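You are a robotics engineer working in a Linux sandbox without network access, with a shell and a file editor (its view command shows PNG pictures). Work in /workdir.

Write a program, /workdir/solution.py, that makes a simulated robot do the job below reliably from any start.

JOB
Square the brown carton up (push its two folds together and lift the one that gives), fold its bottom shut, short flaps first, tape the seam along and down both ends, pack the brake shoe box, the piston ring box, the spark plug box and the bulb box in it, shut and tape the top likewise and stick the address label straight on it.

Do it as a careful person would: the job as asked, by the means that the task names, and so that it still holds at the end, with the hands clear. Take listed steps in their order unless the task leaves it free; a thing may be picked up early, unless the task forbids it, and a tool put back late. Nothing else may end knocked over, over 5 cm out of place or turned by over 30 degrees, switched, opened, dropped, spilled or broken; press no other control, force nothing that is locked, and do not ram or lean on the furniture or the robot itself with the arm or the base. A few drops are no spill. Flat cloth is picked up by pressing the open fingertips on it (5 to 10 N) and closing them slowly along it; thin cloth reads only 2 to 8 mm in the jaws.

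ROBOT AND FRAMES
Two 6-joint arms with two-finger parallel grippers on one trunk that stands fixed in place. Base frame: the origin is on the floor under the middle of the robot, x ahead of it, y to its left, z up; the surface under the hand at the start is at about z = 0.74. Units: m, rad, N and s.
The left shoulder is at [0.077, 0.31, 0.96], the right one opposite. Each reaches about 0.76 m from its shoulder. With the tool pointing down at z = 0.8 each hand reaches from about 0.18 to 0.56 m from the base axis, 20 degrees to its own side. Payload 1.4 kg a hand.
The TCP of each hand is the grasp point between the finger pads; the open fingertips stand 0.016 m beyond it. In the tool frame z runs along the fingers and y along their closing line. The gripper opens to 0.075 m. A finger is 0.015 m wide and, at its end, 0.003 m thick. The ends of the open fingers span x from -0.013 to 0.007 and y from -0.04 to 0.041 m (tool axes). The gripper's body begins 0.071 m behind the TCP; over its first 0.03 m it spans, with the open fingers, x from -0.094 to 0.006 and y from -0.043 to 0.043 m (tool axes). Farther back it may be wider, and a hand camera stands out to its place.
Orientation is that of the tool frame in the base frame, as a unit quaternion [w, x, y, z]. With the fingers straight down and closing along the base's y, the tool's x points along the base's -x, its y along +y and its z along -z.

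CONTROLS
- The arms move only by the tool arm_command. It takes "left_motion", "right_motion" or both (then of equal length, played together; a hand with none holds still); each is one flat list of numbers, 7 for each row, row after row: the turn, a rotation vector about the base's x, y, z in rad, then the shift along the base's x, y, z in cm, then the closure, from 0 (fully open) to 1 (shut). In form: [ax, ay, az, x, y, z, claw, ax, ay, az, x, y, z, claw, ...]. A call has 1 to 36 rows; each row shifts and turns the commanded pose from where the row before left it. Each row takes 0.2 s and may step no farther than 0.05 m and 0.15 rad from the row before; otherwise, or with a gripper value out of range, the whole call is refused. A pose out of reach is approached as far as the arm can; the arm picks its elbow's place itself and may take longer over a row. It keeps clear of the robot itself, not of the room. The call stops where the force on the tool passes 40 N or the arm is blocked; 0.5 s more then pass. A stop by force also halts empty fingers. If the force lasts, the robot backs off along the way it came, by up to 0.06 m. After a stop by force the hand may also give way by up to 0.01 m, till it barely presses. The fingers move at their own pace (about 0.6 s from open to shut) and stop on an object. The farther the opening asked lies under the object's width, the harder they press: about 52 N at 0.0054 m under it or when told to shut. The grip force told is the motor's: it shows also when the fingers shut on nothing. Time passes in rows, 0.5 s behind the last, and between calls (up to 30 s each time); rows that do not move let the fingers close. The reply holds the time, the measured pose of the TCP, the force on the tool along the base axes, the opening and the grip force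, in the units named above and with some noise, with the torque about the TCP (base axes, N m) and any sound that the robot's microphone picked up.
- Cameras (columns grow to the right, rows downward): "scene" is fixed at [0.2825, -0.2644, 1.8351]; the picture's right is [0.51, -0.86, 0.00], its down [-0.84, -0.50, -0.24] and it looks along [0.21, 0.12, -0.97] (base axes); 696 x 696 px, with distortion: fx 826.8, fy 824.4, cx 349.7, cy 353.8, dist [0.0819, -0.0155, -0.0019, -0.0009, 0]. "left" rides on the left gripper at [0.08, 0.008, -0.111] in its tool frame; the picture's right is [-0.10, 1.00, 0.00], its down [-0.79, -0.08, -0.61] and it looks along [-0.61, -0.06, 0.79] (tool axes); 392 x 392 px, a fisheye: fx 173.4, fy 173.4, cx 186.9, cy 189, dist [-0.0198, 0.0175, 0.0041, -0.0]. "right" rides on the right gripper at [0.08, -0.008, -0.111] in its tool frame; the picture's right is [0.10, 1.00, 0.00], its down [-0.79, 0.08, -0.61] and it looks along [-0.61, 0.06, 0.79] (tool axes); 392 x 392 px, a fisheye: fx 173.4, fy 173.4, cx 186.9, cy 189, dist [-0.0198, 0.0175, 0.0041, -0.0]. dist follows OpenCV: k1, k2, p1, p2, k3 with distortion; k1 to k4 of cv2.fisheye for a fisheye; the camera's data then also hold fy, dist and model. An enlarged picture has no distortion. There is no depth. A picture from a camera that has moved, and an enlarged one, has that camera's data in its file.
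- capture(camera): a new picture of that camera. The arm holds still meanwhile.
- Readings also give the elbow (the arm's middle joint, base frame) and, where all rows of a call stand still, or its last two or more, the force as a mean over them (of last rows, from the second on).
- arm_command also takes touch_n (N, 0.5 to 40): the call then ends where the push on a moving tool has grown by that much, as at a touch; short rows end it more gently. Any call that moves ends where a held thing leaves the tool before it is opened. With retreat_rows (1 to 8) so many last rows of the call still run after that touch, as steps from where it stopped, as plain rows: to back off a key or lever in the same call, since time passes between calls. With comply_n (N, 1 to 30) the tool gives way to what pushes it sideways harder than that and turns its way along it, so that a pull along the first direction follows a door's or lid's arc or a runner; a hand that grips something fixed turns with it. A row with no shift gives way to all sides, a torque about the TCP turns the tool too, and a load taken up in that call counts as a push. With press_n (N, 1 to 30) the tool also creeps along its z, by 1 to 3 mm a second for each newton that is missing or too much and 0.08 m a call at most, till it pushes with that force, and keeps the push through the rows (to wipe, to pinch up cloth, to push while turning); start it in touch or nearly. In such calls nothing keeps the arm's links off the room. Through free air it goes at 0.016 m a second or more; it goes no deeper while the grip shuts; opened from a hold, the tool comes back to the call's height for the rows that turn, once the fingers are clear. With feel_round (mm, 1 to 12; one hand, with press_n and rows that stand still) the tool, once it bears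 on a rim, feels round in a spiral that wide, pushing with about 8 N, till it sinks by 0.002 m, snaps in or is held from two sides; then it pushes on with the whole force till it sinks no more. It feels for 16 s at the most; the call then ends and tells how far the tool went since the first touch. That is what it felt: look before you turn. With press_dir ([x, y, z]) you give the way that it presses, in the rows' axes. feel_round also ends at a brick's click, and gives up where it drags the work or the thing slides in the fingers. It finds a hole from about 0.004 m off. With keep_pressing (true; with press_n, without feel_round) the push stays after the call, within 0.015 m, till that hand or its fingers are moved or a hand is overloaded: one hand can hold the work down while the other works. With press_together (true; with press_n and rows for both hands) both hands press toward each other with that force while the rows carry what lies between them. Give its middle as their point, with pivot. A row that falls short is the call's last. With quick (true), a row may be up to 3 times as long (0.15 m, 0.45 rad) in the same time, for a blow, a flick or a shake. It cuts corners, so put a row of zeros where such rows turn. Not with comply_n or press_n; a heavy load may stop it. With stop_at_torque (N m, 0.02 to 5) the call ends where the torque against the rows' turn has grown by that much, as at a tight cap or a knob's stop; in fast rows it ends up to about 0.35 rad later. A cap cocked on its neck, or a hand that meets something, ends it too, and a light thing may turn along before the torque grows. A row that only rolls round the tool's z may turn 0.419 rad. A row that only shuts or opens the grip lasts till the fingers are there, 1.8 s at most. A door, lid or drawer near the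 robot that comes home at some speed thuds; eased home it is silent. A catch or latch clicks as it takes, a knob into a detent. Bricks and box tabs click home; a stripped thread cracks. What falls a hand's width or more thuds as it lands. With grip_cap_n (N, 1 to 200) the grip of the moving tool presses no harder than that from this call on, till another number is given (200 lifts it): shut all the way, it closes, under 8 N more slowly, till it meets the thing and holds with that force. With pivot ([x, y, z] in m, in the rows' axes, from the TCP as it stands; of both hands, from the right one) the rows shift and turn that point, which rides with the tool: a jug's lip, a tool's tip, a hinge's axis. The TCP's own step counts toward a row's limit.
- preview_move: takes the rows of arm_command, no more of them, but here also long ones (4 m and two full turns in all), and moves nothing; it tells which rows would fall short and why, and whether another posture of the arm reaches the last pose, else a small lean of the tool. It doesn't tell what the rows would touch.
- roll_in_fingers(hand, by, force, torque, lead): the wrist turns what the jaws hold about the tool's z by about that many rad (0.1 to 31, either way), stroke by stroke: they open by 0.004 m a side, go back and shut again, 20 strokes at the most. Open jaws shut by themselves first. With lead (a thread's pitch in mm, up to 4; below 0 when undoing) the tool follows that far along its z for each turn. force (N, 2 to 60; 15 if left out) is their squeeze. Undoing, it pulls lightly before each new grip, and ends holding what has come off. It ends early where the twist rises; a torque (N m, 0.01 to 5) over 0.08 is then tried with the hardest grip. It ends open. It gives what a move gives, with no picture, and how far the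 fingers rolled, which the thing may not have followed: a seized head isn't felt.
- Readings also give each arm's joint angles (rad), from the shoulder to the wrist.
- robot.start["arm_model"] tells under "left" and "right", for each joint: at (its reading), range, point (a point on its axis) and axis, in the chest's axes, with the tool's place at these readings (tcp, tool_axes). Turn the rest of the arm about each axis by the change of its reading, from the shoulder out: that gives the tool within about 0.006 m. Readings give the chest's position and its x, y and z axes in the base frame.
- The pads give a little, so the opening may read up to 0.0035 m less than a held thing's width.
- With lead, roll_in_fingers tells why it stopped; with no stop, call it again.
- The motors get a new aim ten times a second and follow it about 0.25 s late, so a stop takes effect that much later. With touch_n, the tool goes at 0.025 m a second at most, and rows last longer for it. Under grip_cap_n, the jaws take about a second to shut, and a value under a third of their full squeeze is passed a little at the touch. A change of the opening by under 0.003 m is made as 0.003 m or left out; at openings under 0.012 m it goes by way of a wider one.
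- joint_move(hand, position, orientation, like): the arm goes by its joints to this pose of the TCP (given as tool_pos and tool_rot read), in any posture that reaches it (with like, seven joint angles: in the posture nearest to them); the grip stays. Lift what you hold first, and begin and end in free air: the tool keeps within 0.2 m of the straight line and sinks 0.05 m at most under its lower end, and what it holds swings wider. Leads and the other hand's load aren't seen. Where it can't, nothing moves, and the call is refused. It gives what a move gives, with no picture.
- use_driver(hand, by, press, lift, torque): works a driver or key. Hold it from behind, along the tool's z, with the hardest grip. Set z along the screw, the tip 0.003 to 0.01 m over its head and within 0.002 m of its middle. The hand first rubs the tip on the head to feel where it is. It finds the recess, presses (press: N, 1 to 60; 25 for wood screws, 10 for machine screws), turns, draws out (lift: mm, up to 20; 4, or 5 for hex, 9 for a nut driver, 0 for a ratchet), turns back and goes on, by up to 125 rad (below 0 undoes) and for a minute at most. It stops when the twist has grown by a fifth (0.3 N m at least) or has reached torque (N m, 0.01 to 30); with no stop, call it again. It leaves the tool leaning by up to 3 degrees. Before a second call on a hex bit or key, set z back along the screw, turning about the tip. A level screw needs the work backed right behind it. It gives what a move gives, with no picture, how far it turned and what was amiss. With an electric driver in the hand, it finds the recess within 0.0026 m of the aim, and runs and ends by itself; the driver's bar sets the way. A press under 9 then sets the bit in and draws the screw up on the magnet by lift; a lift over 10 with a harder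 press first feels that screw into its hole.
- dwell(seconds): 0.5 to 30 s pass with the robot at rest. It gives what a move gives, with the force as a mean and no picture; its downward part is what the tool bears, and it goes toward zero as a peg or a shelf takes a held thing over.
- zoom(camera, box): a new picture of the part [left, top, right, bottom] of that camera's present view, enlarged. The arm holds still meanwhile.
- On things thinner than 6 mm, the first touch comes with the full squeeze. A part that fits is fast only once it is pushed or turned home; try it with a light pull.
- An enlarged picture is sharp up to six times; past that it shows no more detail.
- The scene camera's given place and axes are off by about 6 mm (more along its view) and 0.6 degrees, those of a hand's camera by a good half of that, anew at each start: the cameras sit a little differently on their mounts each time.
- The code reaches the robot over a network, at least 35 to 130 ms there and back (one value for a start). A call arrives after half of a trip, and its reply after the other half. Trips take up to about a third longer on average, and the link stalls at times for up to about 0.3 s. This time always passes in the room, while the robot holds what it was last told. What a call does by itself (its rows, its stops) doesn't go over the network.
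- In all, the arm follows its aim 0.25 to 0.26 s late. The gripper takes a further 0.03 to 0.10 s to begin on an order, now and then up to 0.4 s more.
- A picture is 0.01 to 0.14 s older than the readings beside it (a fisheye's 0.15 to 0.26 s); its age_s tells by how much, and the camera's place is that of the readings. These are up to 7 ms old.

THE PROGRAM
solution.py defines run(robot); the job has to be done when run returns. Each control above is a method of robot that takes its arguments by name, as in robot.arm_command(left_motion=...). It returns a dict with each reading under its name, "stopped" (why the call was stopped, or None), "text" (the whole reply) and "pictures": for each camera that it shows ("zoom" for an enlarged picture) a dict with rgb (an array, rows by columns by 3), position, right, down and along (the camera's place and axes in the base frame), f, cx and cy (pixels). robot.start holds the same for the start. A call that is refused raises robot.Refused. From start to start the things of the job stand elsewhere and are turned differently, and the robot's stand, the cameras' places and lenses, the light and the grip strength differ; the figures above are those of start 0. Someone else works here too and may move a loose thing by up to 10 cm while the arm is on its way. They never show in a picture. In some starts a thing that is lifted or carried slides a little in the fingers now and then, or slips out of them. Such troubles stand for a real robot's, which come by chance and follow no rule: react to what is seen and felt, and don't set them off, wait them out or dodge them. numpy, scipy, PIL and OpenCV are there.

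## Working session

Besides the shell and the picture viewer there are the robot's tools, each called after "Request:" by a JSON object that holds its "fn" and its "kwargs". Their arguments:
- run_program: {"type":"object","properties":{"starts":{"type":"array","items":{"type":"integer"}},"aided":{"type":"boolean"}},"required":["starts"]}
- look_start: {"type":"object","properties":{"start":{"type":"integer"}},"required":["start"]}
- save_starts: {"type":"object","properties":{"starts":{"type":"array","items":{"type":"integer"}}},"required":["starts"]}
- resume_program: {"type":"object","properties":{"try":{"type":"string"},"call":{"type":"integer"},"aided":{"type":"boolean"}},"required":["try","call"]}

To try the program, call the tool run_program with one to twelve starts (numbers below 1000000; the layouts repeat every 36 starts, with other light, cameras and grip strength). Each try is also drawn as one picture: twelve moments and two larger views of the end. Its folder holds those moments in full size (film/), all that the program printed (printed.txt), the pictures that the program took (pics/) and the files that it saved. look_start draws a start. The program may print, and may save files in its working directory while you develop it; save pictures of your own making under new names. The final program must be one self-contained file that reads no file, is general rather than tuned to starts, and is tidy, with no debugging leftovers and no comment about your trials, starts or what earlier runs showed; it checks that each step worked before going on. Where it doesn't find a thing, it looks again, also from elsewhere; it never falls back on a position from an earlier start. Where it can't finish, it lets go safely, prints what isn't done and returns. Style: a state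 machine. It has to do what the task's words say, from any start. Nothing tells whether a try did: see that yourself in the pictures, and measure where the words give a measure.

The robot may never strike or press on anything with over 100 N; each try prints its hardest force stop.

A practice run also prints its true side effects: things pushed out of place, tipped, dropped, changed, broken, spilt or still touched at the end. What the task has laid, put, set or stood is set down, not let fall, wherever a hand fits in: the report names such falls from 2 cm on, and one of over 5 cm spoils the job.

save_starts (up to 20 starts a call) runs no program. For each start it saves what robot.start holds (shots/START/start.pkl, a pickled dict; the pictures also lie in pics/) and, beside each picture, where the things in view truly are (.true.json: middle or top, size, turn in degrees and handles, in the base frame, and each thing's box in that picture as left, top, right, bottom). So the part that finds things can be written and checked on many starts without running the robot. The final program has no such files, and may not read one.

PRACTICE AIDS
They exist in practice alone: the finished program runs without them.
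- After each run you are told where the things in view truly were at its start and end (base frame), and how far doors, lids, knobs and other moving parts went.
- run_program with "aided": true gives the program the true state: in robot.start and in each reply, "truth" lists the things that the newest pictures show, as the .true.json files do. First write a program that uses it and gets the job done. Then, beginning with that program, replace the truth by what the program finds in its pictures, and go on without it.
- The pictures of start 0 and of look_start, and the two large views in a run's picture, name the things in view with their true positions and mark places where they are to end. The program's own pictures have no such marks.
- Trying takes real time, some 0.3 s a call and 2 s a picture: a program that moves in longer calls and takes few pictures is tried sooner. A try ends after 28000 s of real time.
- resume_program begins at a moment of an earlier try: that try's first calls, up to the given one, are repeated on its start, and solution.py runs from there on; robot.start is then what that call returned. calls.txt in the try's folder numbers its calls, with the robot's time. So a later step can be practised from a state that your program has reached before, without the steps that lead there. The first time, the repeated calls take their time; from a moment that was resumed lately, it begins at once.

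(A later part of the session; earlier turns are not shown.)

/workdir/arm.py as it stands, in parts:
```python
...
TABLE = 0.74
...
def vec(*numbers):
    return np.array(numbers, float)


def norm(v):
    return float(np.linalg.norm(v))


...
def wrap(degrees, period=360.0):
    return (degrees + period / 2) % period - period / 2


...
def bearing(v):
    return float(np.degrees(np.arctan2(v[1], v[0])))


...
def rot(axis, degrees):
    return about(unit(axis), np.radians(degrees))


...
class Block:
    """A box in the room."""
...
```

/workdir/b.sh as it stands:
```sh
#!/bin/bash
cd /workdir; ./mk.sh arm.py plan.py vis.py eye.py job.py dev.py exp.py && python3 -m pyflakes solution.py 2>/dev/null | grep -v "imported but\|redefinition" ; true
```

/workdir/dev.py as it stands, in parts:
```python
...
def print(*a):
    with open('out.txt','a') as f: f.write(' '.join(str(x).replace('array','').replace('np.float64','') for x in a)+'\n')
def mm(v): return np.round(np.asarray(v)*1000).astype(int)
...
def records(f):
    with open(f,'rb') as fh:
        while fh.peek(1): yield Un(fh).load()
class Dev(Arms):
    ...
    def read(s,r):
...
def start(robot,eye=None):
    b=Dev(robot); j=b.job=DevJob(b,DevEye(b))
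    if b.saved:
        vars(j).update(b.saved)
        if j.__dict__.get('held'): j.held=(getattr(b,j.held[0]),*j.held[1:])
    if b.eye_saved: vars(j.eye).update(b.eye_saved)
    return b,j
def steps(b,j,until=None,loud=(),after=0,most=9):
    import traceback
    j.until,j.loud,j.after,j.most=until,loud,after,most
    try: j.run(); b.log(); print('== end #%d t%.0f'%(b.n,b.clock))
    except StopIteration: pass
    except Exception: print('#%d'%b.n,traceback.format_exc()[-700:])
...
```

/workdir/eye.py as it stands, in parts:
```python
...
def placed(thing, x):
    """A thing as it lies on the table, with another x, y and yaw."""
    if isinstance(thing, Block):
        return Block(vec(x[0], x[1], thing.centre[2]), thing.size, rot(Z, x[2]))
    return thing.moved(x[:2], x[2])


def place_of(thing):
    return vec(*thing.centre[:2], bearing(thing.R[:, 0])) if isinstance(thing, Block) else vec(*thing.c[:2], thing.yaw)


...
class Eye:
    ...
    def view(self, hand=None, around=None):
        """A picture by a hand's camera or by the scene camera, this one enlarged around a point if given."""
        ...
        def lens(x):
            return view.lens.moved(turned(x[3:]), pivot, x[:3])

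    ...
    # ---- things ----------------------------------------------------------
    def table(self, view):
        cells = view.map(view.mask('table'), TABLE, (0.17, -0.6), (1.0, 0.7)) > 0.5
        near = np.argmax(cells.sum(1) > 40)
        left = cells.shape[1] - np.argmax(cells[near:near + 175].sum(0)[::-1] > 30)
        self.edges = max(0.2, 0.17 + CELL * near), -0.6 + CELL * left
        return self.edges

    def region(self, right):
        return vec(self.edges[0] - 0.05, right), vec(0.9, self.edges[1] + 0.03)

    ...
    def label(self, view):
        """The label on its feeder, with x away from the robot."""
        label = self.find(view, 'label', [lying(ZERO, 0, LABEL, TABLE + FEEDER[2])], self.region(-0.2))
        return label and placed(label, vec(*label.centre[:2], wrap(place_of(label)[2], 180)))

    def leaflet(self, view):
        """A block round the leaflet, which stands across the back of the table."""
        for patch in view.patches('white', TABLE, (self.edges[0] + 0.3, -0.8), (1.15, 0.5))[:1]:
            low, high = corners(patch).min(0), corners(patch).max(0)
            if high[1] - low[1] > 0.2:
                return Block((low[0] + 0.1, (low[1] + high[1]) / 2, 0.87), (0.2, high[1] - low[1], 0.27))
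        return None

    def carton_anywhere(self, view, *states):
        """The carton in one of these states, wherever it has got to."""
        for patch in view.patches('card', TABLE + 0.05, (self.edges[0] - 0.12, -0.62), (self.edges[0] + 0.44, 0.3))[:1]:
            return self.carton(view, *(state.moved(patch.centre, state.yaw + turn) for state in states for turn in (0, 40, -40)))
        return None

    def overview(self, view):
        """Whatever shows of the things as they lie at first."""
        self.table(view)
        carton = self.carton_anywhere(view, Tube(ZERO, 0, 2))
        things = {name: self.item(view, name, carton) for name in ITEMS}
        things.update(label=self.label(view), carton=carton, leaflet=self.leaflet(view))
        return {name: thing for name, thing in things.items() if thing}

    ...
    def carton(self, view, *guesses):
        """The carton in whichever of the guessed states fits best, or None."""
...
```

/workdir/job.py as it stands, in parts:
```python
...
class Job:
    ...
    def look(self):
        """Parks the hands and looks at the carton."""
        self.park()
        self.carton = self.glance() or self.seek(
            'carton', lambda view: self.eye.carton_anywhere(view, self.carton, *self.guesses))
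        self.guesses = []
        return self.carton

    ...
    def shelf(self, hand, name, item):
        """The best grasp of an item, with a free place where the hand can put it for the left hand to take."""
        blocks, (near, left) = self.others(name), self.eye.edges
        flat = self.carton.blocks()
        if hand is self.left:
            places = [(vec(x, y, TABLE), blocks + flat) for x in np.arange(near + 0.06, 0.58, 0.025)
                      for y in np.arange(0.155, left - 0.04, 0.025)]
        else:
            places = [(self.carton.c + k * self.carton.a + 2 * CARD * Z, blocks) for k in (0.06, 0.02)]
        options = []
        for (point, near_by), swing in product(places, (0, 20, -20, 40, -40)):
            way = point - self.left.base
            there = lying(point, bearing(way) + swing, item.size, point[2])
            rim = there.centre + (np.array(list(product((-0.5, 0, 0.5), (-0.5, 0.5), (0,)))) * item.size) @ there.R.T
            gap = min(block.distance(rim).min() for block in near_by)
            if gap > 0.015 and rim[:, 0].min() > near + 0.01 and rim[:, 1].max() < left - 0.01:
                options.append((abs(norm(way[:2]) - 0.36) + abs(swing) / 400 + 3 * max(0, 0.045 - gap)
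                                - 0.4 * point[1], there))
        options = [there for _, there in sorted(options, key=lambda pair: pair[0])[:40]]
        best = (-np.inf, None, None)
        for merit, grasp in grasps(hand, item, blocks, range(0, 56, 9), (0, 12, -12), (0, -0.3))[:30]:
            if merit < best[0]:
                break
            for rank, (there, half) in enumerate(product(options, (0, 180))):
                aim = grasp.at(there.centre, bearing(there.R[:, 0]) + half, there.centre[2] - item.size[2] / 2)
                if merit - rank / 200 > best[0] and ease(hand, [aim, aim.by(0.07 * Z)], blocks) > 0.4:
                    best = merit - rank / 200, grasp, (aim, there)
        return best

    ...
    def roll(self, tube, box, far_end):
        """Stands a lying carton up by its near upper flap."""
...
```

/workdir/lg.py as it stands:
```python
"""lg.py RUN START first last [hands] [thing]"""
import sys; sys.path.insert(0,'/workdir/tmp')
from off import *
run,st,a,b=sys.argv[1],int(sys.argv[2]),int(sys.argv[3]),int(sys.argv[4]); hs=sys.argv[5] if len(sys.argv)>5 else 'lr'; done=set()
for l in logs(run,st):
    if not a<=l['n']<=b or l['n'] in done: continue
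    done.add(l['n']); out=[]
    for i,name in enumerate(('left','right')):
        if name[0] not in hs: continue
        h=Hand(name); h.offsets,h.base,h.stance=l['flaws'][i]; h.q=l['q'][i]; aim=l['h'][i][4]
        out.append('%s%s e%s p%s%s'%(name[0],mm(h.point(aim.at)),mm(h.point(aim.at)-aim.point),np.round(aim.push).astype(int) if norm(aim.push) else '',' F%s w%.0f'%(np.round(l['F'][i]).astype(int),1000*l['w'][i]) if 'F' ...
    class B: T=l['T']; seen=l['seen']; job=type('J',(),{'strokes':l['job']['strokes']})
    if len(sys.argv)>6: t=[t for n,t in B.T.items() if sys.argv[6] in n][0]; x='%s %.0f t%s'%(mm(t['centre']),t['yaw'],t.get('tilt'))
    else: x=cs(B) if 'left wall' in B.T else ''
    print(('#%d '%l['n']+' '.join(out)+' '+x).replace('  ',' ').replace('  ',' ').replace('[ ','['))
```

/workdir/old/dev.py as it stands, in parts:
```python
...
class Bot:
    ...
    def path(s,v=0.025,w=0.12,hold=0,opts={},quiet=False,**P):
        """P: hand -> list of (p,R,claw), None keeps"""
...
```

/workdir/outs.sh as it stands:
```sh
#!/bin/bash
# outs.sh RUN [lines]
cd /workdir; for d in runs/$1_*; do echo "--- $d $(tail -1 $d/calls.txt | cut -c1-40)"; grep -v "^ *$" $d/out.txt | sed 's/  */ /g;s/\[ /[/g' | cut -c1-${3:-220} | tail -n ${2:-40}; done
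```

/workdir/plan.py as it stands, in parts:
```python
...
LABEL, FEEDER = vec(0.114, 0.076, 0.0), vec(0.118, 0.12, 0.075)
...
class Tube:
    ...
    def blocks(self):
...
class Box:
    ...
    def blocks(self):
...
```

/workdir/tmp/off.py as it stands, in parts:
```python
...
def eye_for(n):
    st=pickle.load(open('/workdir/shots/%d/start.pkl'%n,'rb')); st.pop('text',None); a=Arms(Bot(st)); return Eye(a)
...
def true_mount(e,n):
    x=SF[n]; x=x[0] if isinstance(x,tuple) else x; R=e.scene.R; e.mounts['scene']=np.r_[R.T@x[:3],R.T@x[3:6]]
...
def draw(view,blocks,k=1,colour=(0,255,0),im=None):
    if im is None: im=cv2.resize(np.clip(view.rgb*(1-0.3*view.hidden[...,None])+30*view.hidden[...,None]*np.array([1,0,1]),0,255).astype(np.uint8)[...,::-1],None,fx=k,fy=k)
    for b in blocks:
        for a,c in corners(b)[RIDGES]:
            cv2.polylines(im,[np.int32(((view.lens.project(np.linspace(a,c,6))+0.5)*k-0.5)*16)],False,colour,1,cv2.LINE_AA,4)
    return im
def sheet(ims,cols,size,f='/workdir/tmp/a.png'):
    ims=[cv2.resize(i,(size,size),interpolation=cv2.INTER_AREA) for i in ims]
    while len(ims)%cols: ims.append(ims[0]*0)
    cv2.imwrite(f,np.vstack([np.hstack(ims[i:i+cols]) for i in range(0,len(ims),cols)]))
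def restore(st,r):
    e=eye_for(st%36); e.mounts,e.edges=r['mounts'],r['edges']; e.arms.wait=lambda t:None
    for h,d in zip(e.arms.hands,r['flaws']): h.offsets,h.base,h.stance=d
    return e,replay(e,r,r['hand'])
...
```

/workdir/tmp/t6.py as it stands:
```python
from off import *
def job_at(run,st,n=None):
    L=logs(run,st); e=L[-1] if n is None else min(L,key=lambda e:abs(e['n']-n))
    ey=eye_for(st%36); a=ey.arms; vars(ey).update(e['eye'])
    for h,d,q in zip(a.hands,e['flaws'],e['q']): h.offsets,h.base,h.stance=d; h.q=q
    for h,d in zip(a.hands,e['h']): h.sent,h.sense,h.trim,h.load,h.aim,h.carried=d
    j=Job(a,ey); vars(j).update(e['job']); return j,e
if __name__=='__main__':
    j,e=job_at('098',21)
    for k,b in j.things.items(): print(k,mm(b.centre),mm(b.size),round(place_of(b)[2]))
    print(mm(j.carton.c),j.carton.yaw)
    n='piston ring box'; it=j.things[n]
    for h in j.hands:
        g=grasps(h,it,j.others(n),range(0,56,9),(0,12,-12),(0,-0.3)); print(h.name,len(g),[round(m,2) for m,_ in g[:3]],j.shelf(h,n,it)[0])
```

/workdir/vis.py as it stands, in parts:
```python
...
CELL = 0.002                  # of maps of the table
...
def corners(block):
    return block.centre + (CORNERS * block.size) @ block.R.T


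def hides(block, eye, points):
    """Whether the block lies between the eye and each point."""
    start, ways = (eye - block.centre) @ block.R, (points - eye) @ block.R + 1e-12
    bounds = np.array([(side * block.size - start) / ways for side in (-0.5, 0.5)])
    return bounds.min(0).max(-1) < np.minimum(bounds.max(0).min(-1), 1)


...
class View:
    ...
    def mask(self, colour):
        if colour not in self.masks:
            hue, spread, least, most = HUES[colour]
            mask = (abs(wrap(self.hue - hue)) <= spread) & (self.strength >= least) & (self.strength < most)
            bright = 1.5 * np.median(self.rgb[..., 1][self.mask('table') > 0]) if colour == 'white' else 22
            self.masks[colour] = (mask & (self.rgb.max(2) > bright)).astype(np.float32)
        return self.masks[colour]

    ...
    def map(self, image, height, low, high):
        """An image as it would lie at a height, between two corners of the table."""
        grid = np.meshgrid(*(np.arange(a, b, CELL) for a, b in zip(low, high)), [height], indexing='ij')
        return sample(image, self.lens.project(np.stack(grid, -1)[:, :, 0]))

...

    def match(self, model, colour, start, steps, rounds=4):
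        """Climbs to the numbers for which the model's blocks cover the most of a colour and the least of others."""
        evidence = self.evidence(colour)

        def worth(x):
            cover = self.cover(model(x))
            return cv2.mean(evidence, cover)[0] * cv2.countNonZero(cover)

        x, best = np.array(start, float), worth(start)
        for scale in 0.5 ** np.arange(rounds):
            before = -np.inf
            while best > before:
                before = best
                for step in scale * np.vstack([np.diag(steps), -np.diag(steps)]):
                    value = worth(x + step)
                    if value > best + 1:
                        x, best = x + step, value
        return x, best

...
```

View /workdir/tmp/a.png

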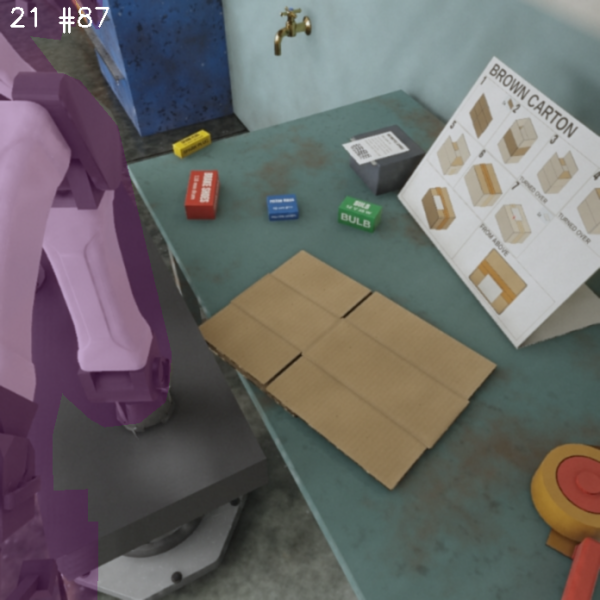

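```bash
cd /workdir && sed -n 78,139p vis.py; cat > tmp/t7.py <<'E'
from t6 import *
r=look('098',21,87); e,v=restore(21,r)
print(e.edges, r['T'].keys(), r['T']['spark plug box'] if 'spark plug box' in r['T'] else '')
im=v.map(v.rgb.astype(np.float32),TABLE,(0.1,-0.7),(1.1,0.7)); m=v.map(v.mask('table'),TABLE,(0.1,-0.7),(1.1,0.7))
im=np.ascontiguousarray(im.clip(0,255).astype(np.uint8)[...,::-1]); k=int((e.edges[1]+0.7)/CELL); im[:,k]=(0,0,255); im[int((e.edges[0]-0.1)/CELL)]=(0,0,255)
cv2.imwrite('a.png',np.vstack([im,np.dstack([m*255]*3).astype(np.uint8)])[::-1,::-1][::1,::1])
print(im.shape)
E
cd tmp; python3 t7.py
```

```text
        self.shape, self.masks = green.shape, {}
        self.hidden = (self.rgb.max(2) < 12).astype(np.uint8)

    def table_tint(self, rgb):
        """The camera's colour cast, told from the table."""
        pixels = self.lens.project(np.array(list(product(np.arange(0.3, 0.66, 0.01), np.arange(-0.6, 0.3, 0.01), [TABLE]))))
        logs = np.log(np.column_stack([sample(plane, pixels, 0, 1) for plane in rgb.transpose(2, 0, 1)]))
        tints = (logs - logs[:, 1:2] - TABLE_TINT)[logs[:, 1] > 3.5]
        tint = ZERO
        for reach in (0.15, 0.1, 0.07, 0.05):
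            near = np.linalg.norm(tints - tint, axis=1) < reach
            tint = np.median(tints[near], axis=0) if near.sum() > 30 else tint
        return tint

    def mask(self, colour):
        if colour not in self.masks:
            hue, spread, least, most = HUES[colour]
            mask = (abs(wrap(self.hue - hue)) <= spread) & (self.strength >= least) & (self.strength < most)
            bright = 1.5 * np.median(self.rgb[..., 1][self.mask('table') > 0]) if colour == 'white' else 22
            self.masks[colour] = (mask & (self.rgb.max(2) > bright)).astype(np.float32)
        return self.masks[colour]

    def shade(self, colour):
        """How much of a colour each pixel holds; unlike the mask it mixes evenly across an edge."""
        if colour == 'white':
            return self.rgb.min(2)
        hue = HUES[colour][0]
        return self.rgb @ np.float32((cos(hue), -cos(hue) - sin(hue), sin(hue)))

    def paint(self, image, points, value=1, lens=None):
        """Fills the convex hull of some points of the room."""
        pixels = np.clip((lens or self.lens).project(points), -2000, 2000)
        cv2.fillConvexPoly(image, cv2.convexHull(np.int32(16 * pixels)), value, shift=4)

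    def cover(self, blocks, lens=None):
        image = np.zeros(self.shape, np.uint8)
        for block in blocks:
            ends = corners(block)[RIDGES]
            self.paint(image, np.linspace(ends[:, 0], ends[:, 1], 5 if self.lens.fisheye else 2).reshape(-1, 3), 1, lens)
        return image

    def evidence(self, colour):
        """For each pixel, how much it speaks for a thing of this colour being there."""
        return (1.3 * self.mask(colour) - 0.3 - 0.7 * self.mask('table')) * (1 - self.hidden)

    def map(self, image, height, low, high):
        """An image as it would lie at a height, between two corners of the table."""
        grid = np.meshgrid(*(np.arange(a, b, CELL) for a, b in zip(low, high)), [height], indexing='ij')
        return sample(image, self.lens.project(np.stack(grid, -1)[:, :, 0]))

    def patches(self, colour, height, low, high):
        """The patches of a colour as flat blocks with x the long way, the largest first."""
        cells = np.uint8(self.map(self.mask(colour) * (1 - self.hidden), height, low, high) > 0.5)
        cells = cv2.morphologyEx(cells, cv2.MORPH_CLOSE, np.ones((3, 3), np.uint8))
        cells = cv2.morphologyEx(cells, cv2.MORPH_OPEN, np.ones((3, 3), np.uint8))
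        rims = cv2.findContours(cells, cv2.RETR_EXTERNAL, cv2.CHAIN_APPROX_SIMPLE)[0]
        patches = []
        for rim in sorted(rims, key=cv2.contourArea, reverse=True):
            centre, size, yaw = cv2.minAreaRect(rim[..., ::-1].copy())
            patches.append(Block(vec(*(low + CELL * vec(*centre)), height), CELL * vec(max(size) + 1, min(size) + 1, 0),
                                 rot(Z, wrap(yaw + 90 * (size[1] > size[0]), 180))))
        return patches
(0.2, np.float64(0.45400000000000007)) dict_keys(['brown carton', 'brake shoe box', 'inside', 'piston ring box', 'spark plug box', 'bulb box', 'address label', 'left wall', 'left bottom flap', 'front bottom flap', 'left top flap', 'front top flap', 'back wall', 'back bottom flap', 'back top flap', 'right wall', 'label feeder', 'right top flap', 'right bottom flap']) {'name': 'spark plug box', 'centre': [0.361, 0.393, 0.752], 'size': [0.085, 0.026, 0.024], 'yaw': 19.0, 'tilt': 0, 'foot_top_z': [0.74, 0.764]}Traceback (most recent call last):
  File "/workdir/tmp/t7.py", line 4, in <module>
    im=v.map(v.rgb.astype(np.float32),TABLE,(0.1,-0.7),(1.1,0.7)); m=v.map(v.mask('table'),TABLE,(0.1,-0.7),(1.1,0.7))
  File "/workdir/vis.py", line 126, in map
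    return sample(image, self.lens.project(np.stack(grid, -1)[:, :, 0]))
  File "/workdir/vis.py", line 32, in sample
    return map_coordinates(image, (pixels[..., 1], pixels[..., 0]), order=order, cval=outside)
    raise RuntimeError('invalid shape for coordinate array')
RuntimeError: invalid shape for coordinate array
```

View /workdir/tmp/a.png

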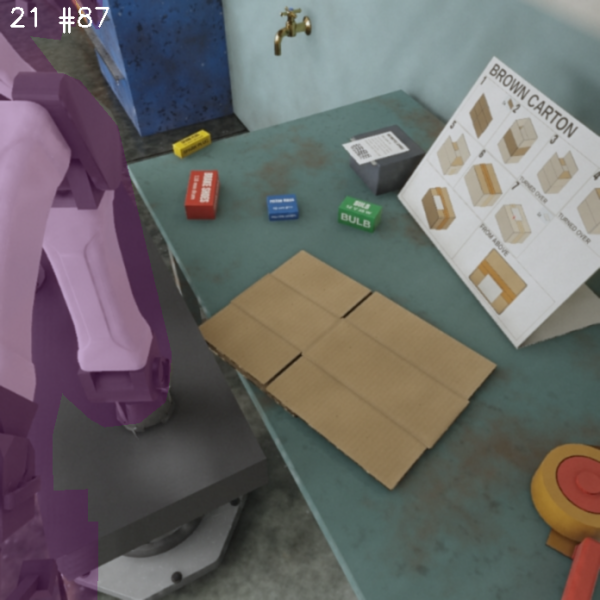

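```bash
cd /workdir && cat > tmp/t7.py <<'E'
from t6 import *
ims=[]
lo,hi=(0.1,-0.8),(1.1,0.7)
for n in map(int,sys.argv[1:]):
    e=eye_for(n); true_mount(e,n); v=e.view(); e.table(v); L=e.leaflet(v)
    im=np.dstack([v.map(v.rgb[...,k],TABLE,lo,hi) for k in (2,1,0)]).clip(0,255).astype(np.uint8)
    m=v.map(v.mask('table'),TABLE,lo,hi)>0.5; im[m]=(im[m]*0.7+np.array([0,60,0])).astype(np.uint8)
    im[:,int((e.edges[1]-lo[1])/CELL)]=(0,0,255); im[int((e.edges[0]-lo[0])/CELL)]=(0,0,255)
    if L: cv2.polylines(im,[np.int32((corners(L)[[0,2,6,4],:2]-lo)[:,::-1]/CELL)],True,(255,0,0),2)
    im=np.ascontiguousarray(im[::-1,::-1]); cv2.putText(im,str(n),(5,25),0,1,(0,255,255),2); ims.append(cv2.resize(im,(390,260),interpolation=cv2.INTER_AREA))
while len(ims)%3: ims.append(ims[0]*0)
cv2.imwrite('a.png',np.vstack([np.hstack(ims[i:i+3]) for i in range(0,len(ims),3)]))
E
cd tmp; python3 t7.py 21 3 12 30 7 1 15 20 8
```

```text
(no output)
```

View /workdir/tmp/a.png

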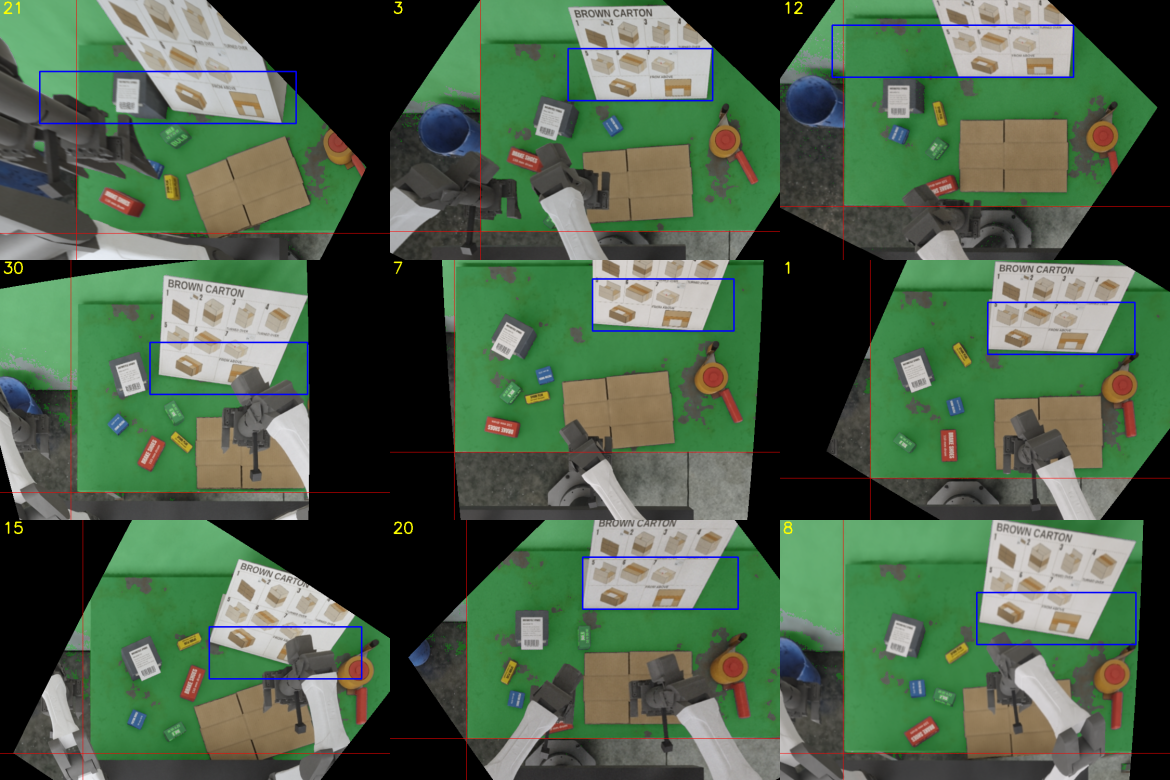

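```bash
cd /workdir && python3 - <<'E'
s=open('vis.py').read()
a=s.index("    def patches(self"); b=s.index("    def match(self")
s=s[:a]+'''    def rims(self, colour, height, low, high):
        """The outlines of the patches of a colour as they would lie at a height, the largest first."""
        cells = np.uint8(self.map(self.mask(colour) * (1 - self.hidden), height, low, high) > 0.5)
        cells = cv2.morphologyEx(cells, cv2.MORPH_CLOSE, np.ones((3, 3), np.uint8))
        cells = cv2.morphologyEx(cells, cv2.MORPH_OPEN, np.ones((3, 3), np.uint8))
        rims = cv2.findContours(cells, cv2.RETR_EXTERNAL, cv2.CHAIN_APPROX_NONE)[0]
        return [np.float32(low + CELL * rim[:, 0, ::-1]) for rim in sorted(rims, key=cv2.contourArea, reverse=True)]

    def patches(self, colour, height, low, high):
        """The patches of a colour as flat blocks with x the long way."""
        rectangles = map(cv2.minAreaRect, self.rims(colour, height, low, high))
        return [Block(vec(*centre, height), vec(max(size) + CELL, min(size) + CELL, 0),
                      rot(Z, wrap(yaw + 90 * (size[1] > size[0]), 180))) for centre, size, yaw in rectangles]

'''+s[b:]
open('vis.py','w').write(s)
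s=open('eye.py').read()
a=s.index("    def leaflet(self"); b=s.index("    def carton_anywhere(self")
s=s[:a]+'''    def leaflet(self, view, label):
        """A block round the leaflet, which stands across the back of the table."""
        for rim in view.rims('white', TABLE, (self.edges[0] + 0.3, -0.8), (1.15, 0.5))[:1]:
            if label:
                rim = rim[~hides(Block(label.centre, LABEL + 0.03, label.R), view.lens.position, np.insert(rim, 2, TABLE, 1))]
            if len(rim) > 300:
                hull = cv2.convexHull(rim)[:, 0]
                hull = np.insert(hull[hull[:, 0] < hull[:, 0].min() + 0.13], 2, 0.87, 1)
                ends = min(zip(hull, np.roll(hull, 1, 0)), key=lambda ends: 3 * (ends[0] + ends[1])[0] - abs(ends[0] - ends[1])[1])
                R = rot(Z, wrap(bearing(ends[0] - ends[1]) + 90, 180))
                foot = (hull - ends[0]) @ R
                low, high = np.percentile(foot[foot[:, 0] < 0.03, 1], (0, 100))
                return Block(ends[0] + R @ (0.1, (low + high) / 2, 0), (0.2, high - low, 0.27), R)
        return None

'''+s[b:]
s=s.replace("things.update(label=self.label(view), carton=carton, leaflet=self.leaflet(view))","label = self.label(view)\n        things.update(label=label, carton=carton, leaflet=self.leaflet(view, label))")
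a=s.index("    def table(self"); b=s.index("    def region(self")
s=s[:a]+'''    def table(self, view):
        cells = np.uint8(view.map(view.mask('table'), TABLE, (0.17, -0.6), (1.0, 0.7)) > 0.5)
        cells = cv2.morphologyEx(cells, cv2.MORPH_OPEN, np.ones((7, 7), np.uint8))
        near = np.argmax(cells.sum(1) > 40)
        columns = cells[near:near + 150].sum(0)
        left = len(columns) - np.argmax(columns[::-1] > 0.4 * np.percentile(columns[400:475], 80))
        self.edges = max(0.2, 0.17 + CELL * near), -0.6 + CELL * left

'''+s[b:]
open('eye.py','w').write(s)
E
sed -i 's/L=e.leaflet(v)/L=e.leaflet(v,e.label(v))/' tmp/t7.py
cat > tmp/t8.py <<'E'
from t6 import *
out=[]
for n in range(36):
    e=eye_for(n); true_mount(e,n); v=e.view(); e.table(v); L=e.leaflet(v,e.label(v)); out.append('%d:%d,%d L%s'%(n,*mm(e.edges),L and '%d/%d'%(mm(L.size[1]),place_of(L)[2])))
print(' '.join(out))
for run,st in (('098',21),('098',3),('098',12),('098',30),('083',20),('083',8)):
    for r in [r for r in records('/workdir/runs/%s_start%d/looks.pkl'%(run,st)) if not r['hand'] and r['state']=='survey'][:1]:
        e,v=restore(st,r); e.table(v); L=e.leaflet(v,e.label(v)); print(st,mm(e.edges),mm(L.centre),mm(L.size),round(place_of(L)[2]))
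E
cd tmp; python3 t8.py; python3 t7.py 21 3 12 30 15 8
```

```text
0:310,398 L432/1 1:260,352 L422/-1 2:310,452 L427/-9 3:208,302 L429/3 4:256,302 L433/-6 5:208,402 L452/0 6:258,302 L428/0 7:360,450 L423/-3 8:202,454 L428/-9 9:206,424 L428/0 10:208,354 L428/0 11:258,402 L426/-14 12:306,454 L424/0 13:206,404 L433/2 14:310,502 L426/-1 15:200,352 L264/15 16:206,452 L386/-4 17:204,400 L389/3 18:310,350 L425/-7 19:306,400 L439/5 20:258,402 L434/0 21:202,402 L414/0 22:258,304 L430/0 23:200,302 L420/0 24:308,402 L425/-4 25:204,404 L430/0 26:206,304 L430/-4 27:302,404 L426/6 28:208,352 L426/-7 29:310,300 L434/0 30:204,404 L277/-8 31:208,450 L424/0 32:208,354 L425/-8 33:200,304 L459/7 34:200,450 L918/0 35:206,302 L434/0
21 [200 420] [ 743 -169  870] [200 438 270] -7
3 [204 350] [ 810 -312  870] [200 426 270] 1
12 [298 448] [ 898 -208  870] [200 424 270] 0
30 [202 398] [ 725 -138  870] [200 421 270] -8
20 [262 400] [ 868 -258  870] [200 432 270] 2
8 [202 450] [ 770 -296  870] [200 422 270] -10
```

View /workdir/tmp/a.png

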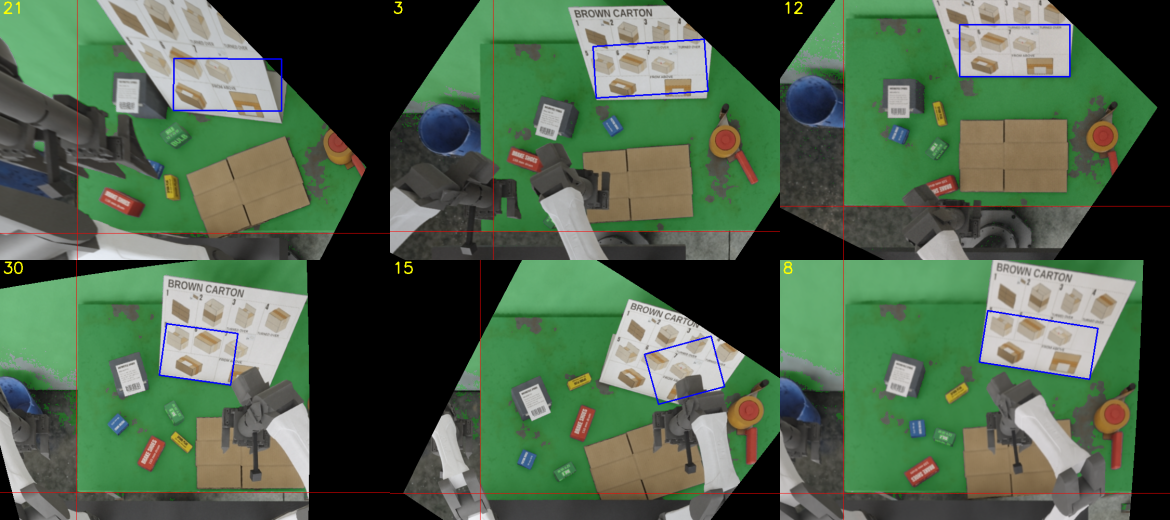

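```bash
cd /workdir/tmp; python3 t7.py 34 9 14
```

```text
(no output)
```

View /workdir/tmp/a.png

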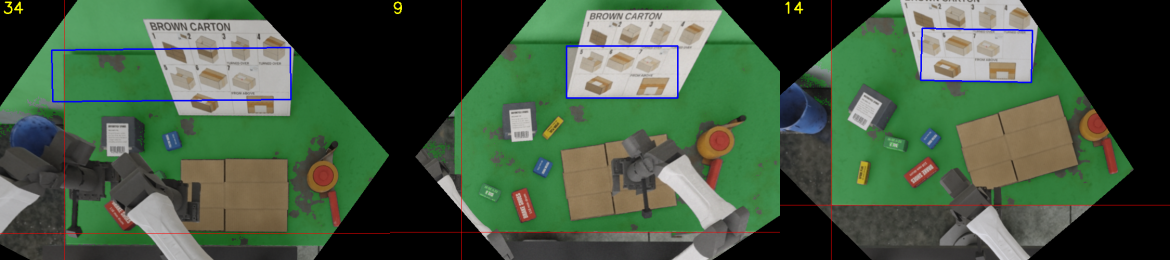

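```bash
cd /workdir && python3 - <<'E'
s=open('eye.py').read()
s=s.replace("(self.edges[0] + 0.3, -0.8), (1.15, 0.5))[:1]","(self.edges[0] + 0.3, -0.8), (self.edges[0] + 0.62, 0.3))[:1]")
s=s.replace("low, high = np.percentile(foot[foot[:, 0] < 0.03, 1], (0, 100))","low, high = np.sort(foot[foot[:, 0] < 0.03, 1])[[0, -1]]")
open('eye.py','w').write(s)
s=open('job.py').read()
s=s.replace("rim[:, 1].max() < left - 0.01","rim[:, 1].max() < left - 0.025")
open('job.py','w').write(s)
E
cd tmp; python3 t8.py | head -1; cd ..; cat > exp.py <<'E'
def run(robot):
    b,j=start(robot); steps(b,j,until='label',most=3,loud=())
E
./b.sh
```

```text
0:310,398 L432/1 1:260,352 L422/-1 2:310,452 L427/-9 3:208,302 L432/1 4:256,302 L431/-10 5:208,402 L452/0 6:258,302 L428/0 7:360,450 L423/-3 8:202,454 L428/-9 9:206,424 L428/0 10:208,354 L428/0 11:258,402 L426/-14 12:306,454 L426/0 13:206,404 L433/2 14:310,502 L432/-1 15:200,352 L264/15 16:206,452 L386/-4 17:204,400 L389/3 18:310,350 L425/-7 19:306,400 L439/5 20:258,402 L434/0 21:202,402 L442/-6 22:258,304 L430/0 23:200,302 L432/0 24:308,402 L425/-4 25:204,404 L430/0 26:206,304 L430/-4 27:302,404 L426/6 28:208,352 L426/-7 29:310,300 L434/0 30:204,404 L277/-8 31:208,450 L424/0 32:208,354 L425/-8 33:200,304 L459/7 34:200,450 L438/0 35:206,302 L434/0
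```

Request:
{"fn": "resume_program", "kwargs": {"try": "098_start3", "call": 156, "aided": true}}

```text
start 3: the program ran to its end; ended at 992 s after 308 calls; force stops 0; side effects: none; picture: runs/099_start3/film.png
truly, at the start (base frame, m): brake shoe box middle [0.479, 0.163, 0.758], turned -109.0 degrees; brown carton inside top [0.338, -0.173, 0.828], turned -86.0 degrees; piston ring box middle [0.609, -0.161, 0.75], turned -147.0 degrees; spark plug box middle [0.359, 0.049, 0.752], turned 133.0 degrees; bulb box middle [0.262, 0.055, 0.759], turned 141.0 degrees; address label middle [0.602, 0.047, 0.815], turned -107.0 degrees; brown carton left bottom flap middle [0.291, -0.141, 0.749], turned to 0.0 degrees (shut 90.0, open 0.0); brown carton front bottom flap middle [0.289, -0.176, 0.742], turned to 0.0 degrees (shut 90.0, open 0.0); brown carton left wall middle [0.38, -0.135, 0.749], turned to 2.0 degrees (shut 90.0, open 0.0); brown carton left top flap middle [0.47, -0.129, 0.749], turned to 0.0 degrees (shut 90.0, open 0.0); brown carton back bottom flap middle [0.299, -0.345, 0.752], turned to 0.0 degrees (shut 90.0, open 0.0); brown carton front top flap middle [0.476, -0.164, 0.742], turned to 0.0 degrees (shut 90.0, open 0.0); brown carton back wall middle [0.393, -0.34, 0.752], turned to 178.0 degrees (shut 90.0, open 0.0); brown carton back top flap middle [0.487, -0.334, 0.752], turned to 0.0 degrees (shut 90.0, open 0.0); label feeder middle [0.627, 0.04, 0.777], turned -107.0 degrees
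truly, at the end (base frame, m): brown carton middle [0.416, -0.11, 0.792], turned 124.0 degrees; brake shoe box middle [0.516, 0.206, 0.758], turned -12.0 degrees; brown carton inside top [0.488, -0.062, 0.748], turned 124.0 degrees; piston ring box middle [0.529, 0.308, 0.75], turned 91.0 degrees; spark plug box middle [0.366, 0.232, 0.752], turned 167.0 degrees; bulb box middle [0.443, 0.308, 0.759], turned -178.0 degrees; address label middle [0.602, 0.047, 0.815], turned -107.0 degrees; red tape gun middle [0.409, -0.481, 0.769], turned 42.0 degrees; brown carton front top flap middle [0.417, -0.11, 0.886], turned to 1.0 degrees (shut 90.0, open 0.0)
truly, parts that move: brown carton left bottom flap turns from 90 (shut) to 0 (open) degrees: 0 at the start, -1.4 to 127.3 on the way, 89.9 at the end; brown carton front bottom flap turns from 90 (shut) to 0 (open) degrees: 0 at the start, 0 to 90.3 on the way, 90.2 at the end; brown carton left wall turns from 90 (shut) to 0 (open) degrees: 2 at the start, 2 to 135 on the way, 88.3 at the end; brown carton left top flap turns from 90 (shut) to 0 (open) degrees: 0 at the start, 0 to 2.2 on the way, 0.8 at the end; brown carton back bottom flap turns from 90 (shut) to 0 (open) degrees: 0 at the start, -7.9 to 90.3 on the way, 90.2 at the end; brown carton front top flap turns from 90 (shut) to 0 (open) degrees: 0 at the start, -0.5 to 12.4 on the way, 1 at the end; brown carton back wall turns from 90 (shut) to 0 (open) degrees: 178 at the start, 45 to 178 on the way, 91.7 at the end; brown carton back top flap turns from 90 (shut) to 0 (open) degrees: 0 at the start, -8.9 to 5.4 on the way, 1 at the end
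```

```bash
cd /workdir && ./outs.sh 099 60 200
```

```text
--- runs/099_start3 464 992.3 s zoom
stand: the left hand does not get to its aim
 #192 left hand out of reach, approached as far as the arm can: row 1 (row 1: the arm would meet the other arm; short by 0.012 m and 0.017 rad)
 #195 left hand out of reach, approached as far as the arm can: row 1 (row 1: the arm would meet the other arm; short by 0.013 m and 0.017 rad)
 #198 left hand out of reach, approached as far as the arm can: row 1 (row 1: the arm would meet the other arm; short by 0.015 m and 0.017 rad)
 #201 B[457 -21] y20 0/-3/2/-3 q0.4 1.0 e[113 139] 20 C [344 -157 882] y0 p81 
== stand #201 t400
== short_flaps #201 t400
 #204 B[457 -25] y21 -3/-2/2/0 q0.5 0.9 e[-4 -3] -0 C [461 -22 876] y22 p0 
 #218 B[456 -22] y21 75/64/2/2 q0.6 0.9 e[-3 -2] -0 C [459 -19 876] y21 p0 lb=76? rb=73?
== long_flaps #218 t447
 #220 !limit right [0. 0. 5. 6. 0. 0.]
 #221 B[455 -22] y20 75/-30/2/26 q0.4 0.9 e[-4 -3] -1 C [459 -19 876] y21 p0 lb=76 rb=73
 #226 !limit right [0. 0. 5. 7. 0. 0.]
== tape #241 t504
 #246 gun [511 -612] e[-4 -5] 0
 #252 B[454 -19] y23 90/90/90/90 q0.5 1.0 e[5 2] -0 C [449 -21 876] y23 p0 bb=90 fb=90 ft=7? lb=90 rb=90
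 rips 0 early 0.001 roller [-168 27 2] lean -60 side -2 2
 rips 0 early -0.001 roller [-169 45 2] lean -60 side -3 2
 rips 3 early -0.001 roller [-167 18 5] lean -59 side -3 1
 rips 7 early -0.003 roller [30 21 55] lean -40 side -5 1
 #299 heard: snap
 #310 B[447 -24] y23 90/90/90/90 q0.6 1.0 e[-4 -2] -0 C [450 -21 876] y23 p0 bb=90? fb=90? ft=7? lb=90? rb=90?
== turn #310 t614
 #313 B[445 -25] y21 90/90/90/90 q0.5 0.9 e[-5 -3] -2 C [451 -21 876] y23 p0 
 #320 B[402 -105] y-4 90/90/90/90 q0.7 1.0 e[-4 -3] -0 C [406 -102 876] y-3 p0 
 #323 B[400 -105] y-5 90/90/90/90 q0.7 1.0 e[-6 -3] -2 C [406 -102 876] y-3 p0 
 #330 B[406 -106] y-63 90/90/90/90 q0.8 1.0 e[-4 -2] -0 C [410 -103 876] y-62 p0 
 #333 B[404 -106] y-63 90/90/90/90 q0.9 0.9 e[-6 -3] -0 C [410 -103 876] y-63 p0 
 #340 B[395 -113] y-146 90/90/90/90 q0.7 1.0 e[-6 -3] -1 C [401 -110 876] y214 p0 
 #343 B[394 -114] y-147 90/90/90/90 q0.5 0.8 e[-7 -3] -2 C [401 -110 876] y214 p0 
 #350 B[404 -109] y-172 90/90/90/90 q0.6 1.0 e[-5 -2] -1 C [408 -106 876] y189 p0 
== tape #350 t738
 #352 B[404 -108] y8 90/90/90/90 q0.7 1.0 e[-5 -2] -0 C [408 -106 876] y189 p0 
 #358 gun [403 -485] e[-6 -5] 0
 #364 B[404 -108] y8 90/90/90/90 q0.6 1.0 e[-5 -2] -0 C [409 -106 876] y189 p0 
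 rips 3 early 0.001 roller [-166 -4 -3] lean -61 side 0 2
 rips 7 early -0.004 roller [30 2 46] lean -40 side -2 2
 #389 heard: snap
 #400 B[404 -109] y7 90/90/90/90 q0.5 1.0 e[-5 -2] -1 C [409 -107 876] y189 p0 
== tip #400 t831
 #404 B[405 -111] y9 90/90/90/90 q0.5 1.0 e[-4 -4] 0 C [410 -107 876] y189 p0 
 #412 T[475 -96] y11 90 q0.6 1.0 e[-4 3] 0 C [478 -96 829] y191 p90 
== right_up #412 t866
 #415 T[474 -96] y11 90 q0.6 1.0 e[-5 3] 0 C [479 -96 829] y191 p90 
 #422 T[431 -54] y20 90 q0.5 0.9 e[39 19] -0 C [392 -73 792] y200 p180 
right_up: the carton has fallen back
 #429 T[431 -54] y20 90 q0.5 0.9 e[39 19] -0 C [392 -73 792] y200 p180 
== right_up #429 t904
 #432 T[431 -54] y20 90 q0.5 1.0 e[39 19] -0 C [392 -73 792] y200 p180 
right_up: the flap is not in the hand
 #441 T[488 -36] y21 90 q0.4 1.0 e[39 19] -1 C [449 -55 792] y202 p180 
== right_up #441 t934
 #444 T[488 -36] y21 90 q0.5 1.0 e[39 19] -1 C [449 -55 792] y201 p180 
right_up: the flap is not in the hand
 #453 T[512 -29] y23 90 q0.5 1.0 e[45 23] -1 C [467 -52 792] y204 p176 
== right_up #453 t965
 #456 T[512 -29] y23 90 q0.4 1.0 e[39 20] -0 C [473 -49 792] y204 p180 
right_up: the flap is not in the hand
 #465 T[522 -34] y34 90 q0.4 1.0 e[43 28] -1 C [479 -63 793] y214 p175 
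== right_up #465 t992
```

```bash
cd /workdir && ls -l --time-style=full-iso runs/099_start3 | awk '{print $5,$7,$9}' | cut -c1-60; ls -l --time-style=full-iso runs/099_start3/pics/*.png | awk '{print substr($7,1,8),$9}' | sed 's/runs.*pics.//' | awk 'NR%5==0' | tr '\n' ' '; head -c 1500 runs/099_start3/out.txt; nproc
```

```text
  
10311 00:00:00.000000000 calls.txt
4096 03:51:47.984404908 film
1121793 00:00:00.000000000 film.png
27051 03:50:52.184407414 fits.pkl
3244879 03:50:52.191719271 log2.pkl
21553518 03:50:51.992407422 looks.pkl
4248 03:50:52.191719271 out.txt
4096 03:50:51.825981053 pics
0 03:25:13.902647259 printed.txt
116711 03:25:13.395720486 solution.py
00:00:00 237_zoom.png 00:00:00 292_zoom.png 00:00:00 375_zoom.png 00:00:00 399_zoom.png 00:00:00 462_zoom.png 00:00:00 492_zoom.png resumed 098_start3 157 square dt 0.00 d 0.002
== square #157 t299
 #158 T[ 377 -175] y4 2 q0.7 1.0 e[-5 -5] -0 C [ 388 -255  747] y4 p90 th2 
 #161 T[ 377 -175] y4 2 q0.8 1.0 e[-5 -5] 0 C [ 388 -255  747] y4 p90 th2 
 #183 T[ 422 -195] y3 94 q0.9 1.0 e[-5 -5] -0 C [ 426 -186  828] y3 p90 th93 
== stand #183 t363
 #186 T[ 422 -195] y3 93 q0.9 1.0 e[-5 -5] -0 C [ 426 -186  829] y3 p90 th93 
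  #189 left hand out of reach, approached as far as the arm can: row 11 (row 11: the arm would meet the other arm; short by 0.008 m and 0.035 rad)
stand: the left hand does not get to its aim
  #192 left hand out of reach, approached as far as the arm can: row 1 (row 1: the arm would meet the other arm; short by 0.012 m and 0.017 rad)
  #195 left hand out of reach, approached as far as the arm can: row 1 (row 1: the arm would meet the other arm; short by 0.013 m and 0.017 rad)
  #198 left hand out of reach, approached as far as the arm can: row 1 (row 1: the arm would meet the other arm; short by 0.015 m and 0.017 rad)
 #201 B[457 -21] y20 0/-3/2/-3 q0.4 1.0 e[113 139] 20 C [ 344 -157  882] y0 p81 
== stand #201 t400
== short_flaps #201 t400
 #204 B[457 -25] y21 -3/-2/2/0 q0.5 0.9 e[-4 -3] -0 C [461 -22 876] y22 p0 
 #218 B[456 -22] y21 75/64/2/2 q0.6 0.9 e[-3 -2] -0 C [459 -19 876] y21 p0 lb=76? rb=73?
== long_flaps #218 t447
  #220 !limit right [0. 0. 5. 6. 0. 0.]
 #221 B[455 -22] y20 75/-30/2/26 q0.4 0.9 e[-4 -3] -1 C [459 -19 876] y21 p0 lb=76 rb=73
  #226 !limit right [0. 0. 5. 7. 0. 0.2
```

```bash
cd /workdir && for d in runs/09[5-8]_* runs/083_*; do echo $d $(stat -c %y $d/solution.py | cut -c12-19) $(stat -c %y $d/out.txt | cut -c12-19) $(tail -1 $d/calls.txt | cut -c1-30); done; python3 - <<'E'
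import os,glob,time
f=sorted(glob.glob('/workdir/runs/099_start3/pics/*.json'))
print(len(f)); print([ (os.path.basename(x)[:3],time.strftime('%M:%S',time.gmtime(os.path.getmtime(x)))) for x in f[::4]])
E
head -3 runs/099_start3/calls.txt; ps aux --sort=-%cpu | head -5 | cut -c1-150
```

```text
runs/095_start20 02:59:15 02:59:59 111 232.3 s arm_command
runs/096_start20 03:01:48 03:02:02 116 235.5 s arm_command
runs/097_start20 03:03:55 03:04:09 109 224.1 s zoom
runs/098_start12 03:07:16 03:15:24 173 338.6 s zoom
runs/098_start21 03:07:17 03:12:51 117 226.7 s arm_command
runs/098_start3 03:07:14 03:17:40 207 422.4 s zoom
runs/098_start30 03:07:17 03:14:28 145 295.6 s zoom
runs/083_start20 01:54:18 02:01:57 147 343.7 s zoom
runs/083_start21 01:54:19 01:59:03 130 219.5 s arm_command
runs/083_start3 01:54:18 02:02:30 190 361.5 s zoom
runs/083_start8 01:54:19 02:01:31 172 330.7 s zoom
34
[('189', '00:00'), ('237', '00:00'), ('286', '00:00'), ('364', '00:00'), ('386', '00:00'), ('405', '00:00'), ('462', '00:00'), ('483', '00:00'), ('508', '00:00')]
1 3.0 s arm_command
2 5.6 s arm_command
3 5.7 s capture
USER       PID %CPU %MEM    VSZ   RSS TTY      STAT START   TIME COMMAND
agent    13085 33.3  0.1   7112  4224 ?        R    03:52   0:00 ps aux --sort=-%cpu
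agent    12982  1.7  0.0   6048  3348 ?        S    03:52   0:00 bash /dev/fd/3
root      9927  0.3  0.0      0     0 ?        I    01:21   0:29 [kdamond.0]
```

```bash
cd /workdir && python3 lg.py 099 3 186 200 lr | cut -c1-170 | head -16; cat > tmp/t9.py <<'E'
from off import *
run,st=sys.argv[1],int(sys.argv[2]); ims=[]
for f in records('/workdir/runs/%s_start%d/fits.pkl'%(run,st)):
    if len({type(g) for g in f['guesses']})<2: continue
    r=look(run,st,f['n']); e,v=restore(st,r); out=[]
    for g in f['guesses']:
        x,w=v.match(lambda x: placed(g,x).blocks(),'card',place_of(g),(0.016,0.016,6)); c=e.carton(v,g)
        out.append('%s w%.0f d%.0f q%.2f'%(type(g).__name__,w,1000*norm(x[:2]-g.c[:2]),e.quality[0])); ims.append(draw(v,c.blocks() if c else []))
    print(f['n'],out)
sheet(ims[-4:],4,300)
E
cd tmp; python3 t9.py 099 3
```

```text
#186 l[228 -205 911] e[-3 0 -4] p F[0 -1 1] w40 r[218 -502 1005] e[-2 -2 5] p F[2 -1 2] w0 C [426 -186 829] y3 p90 th93 
#187 l[302 -198 915] e[1 3 0] p F[0 5 3] w40 r[218 -501 1005] e[-2 -1 5] p F[2 -1 2] w0 C [426 -186 829] y3 p90 th93 
#188 l[303 -204 927] e[2 -3 12] p F[0 3 3] w3 r[218 -501 1005] e[-2 -1 5] p F[1 -1 1] w0 C [425 -189 830] y3 p89 bb=-7
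#190 l[263 -189 1017] e[0 0 0] p F[0 0 0] w3 r[218 -501 1004] e[-2 -1 4] p F[1 -1 2] w0 C [310 -163 881] y11 p60 th92 bb=-5
#191 l[262 -190 1017] e[-1 0 0] p F[0 0 -1] w15 r[218 -501 1004] e[-2 -1 4] p F[0 -2 2] w0 C [310 -163 881] y11 p60 th92 
#193 l[262 -188 1018] e[0 0 0] p F[0 1 0] w15 r[218 -501 1004] e[-2 -1 4] p F[2 0 2] w0 C [310 -162 882] y11 p60 th92 
#194 l[262 -188 1018] e[0 0 0] p F[1 -1 1] w27 r[218 -501 1004] e[-2 -1 4] p F[1 0 2] w0 C [309 -163 882] y11 p60 
#196 l[262 -187 1019] e[0 0 0] p F[0 0 0] w27 r[218 -501 1004] e[-2 -1 4] p F[1 -1 3] w0 C [309 -163 882] y11 p60 
#197 l[262 -187 1019] e[0 0 0] p F[0 0 0] w39 r[218 -501 1004] e[-2 -1 4] p F[1 0 2] w0 C [309 -163 882] y11 p60 
#199 l[262 -187 1019] e[0 0 0] p F[0 1 0] w39 r[218 -501 1004] e[-2 -1 4] p F[1 -1 2] w0 C [309 -163 882] y11 p60 
#200 l[218 499 1003] e[-2 -1 3] p F[2 2 3] w39 r[218 -501 1004] e[-2 -1 4] p F[1 -1 1] w0 C [344 -157 882] y0 p81 
201 ['Tube w52696 d220 q0.41', 'Box w76012 d112 q0.45']
412 ['Tube w83983 d6 q0.63', 'Box w82904 d28 q0.52']
422 ['Box w46821 d2 q0.48', 'Tube w74958 d60 q0.48']
```

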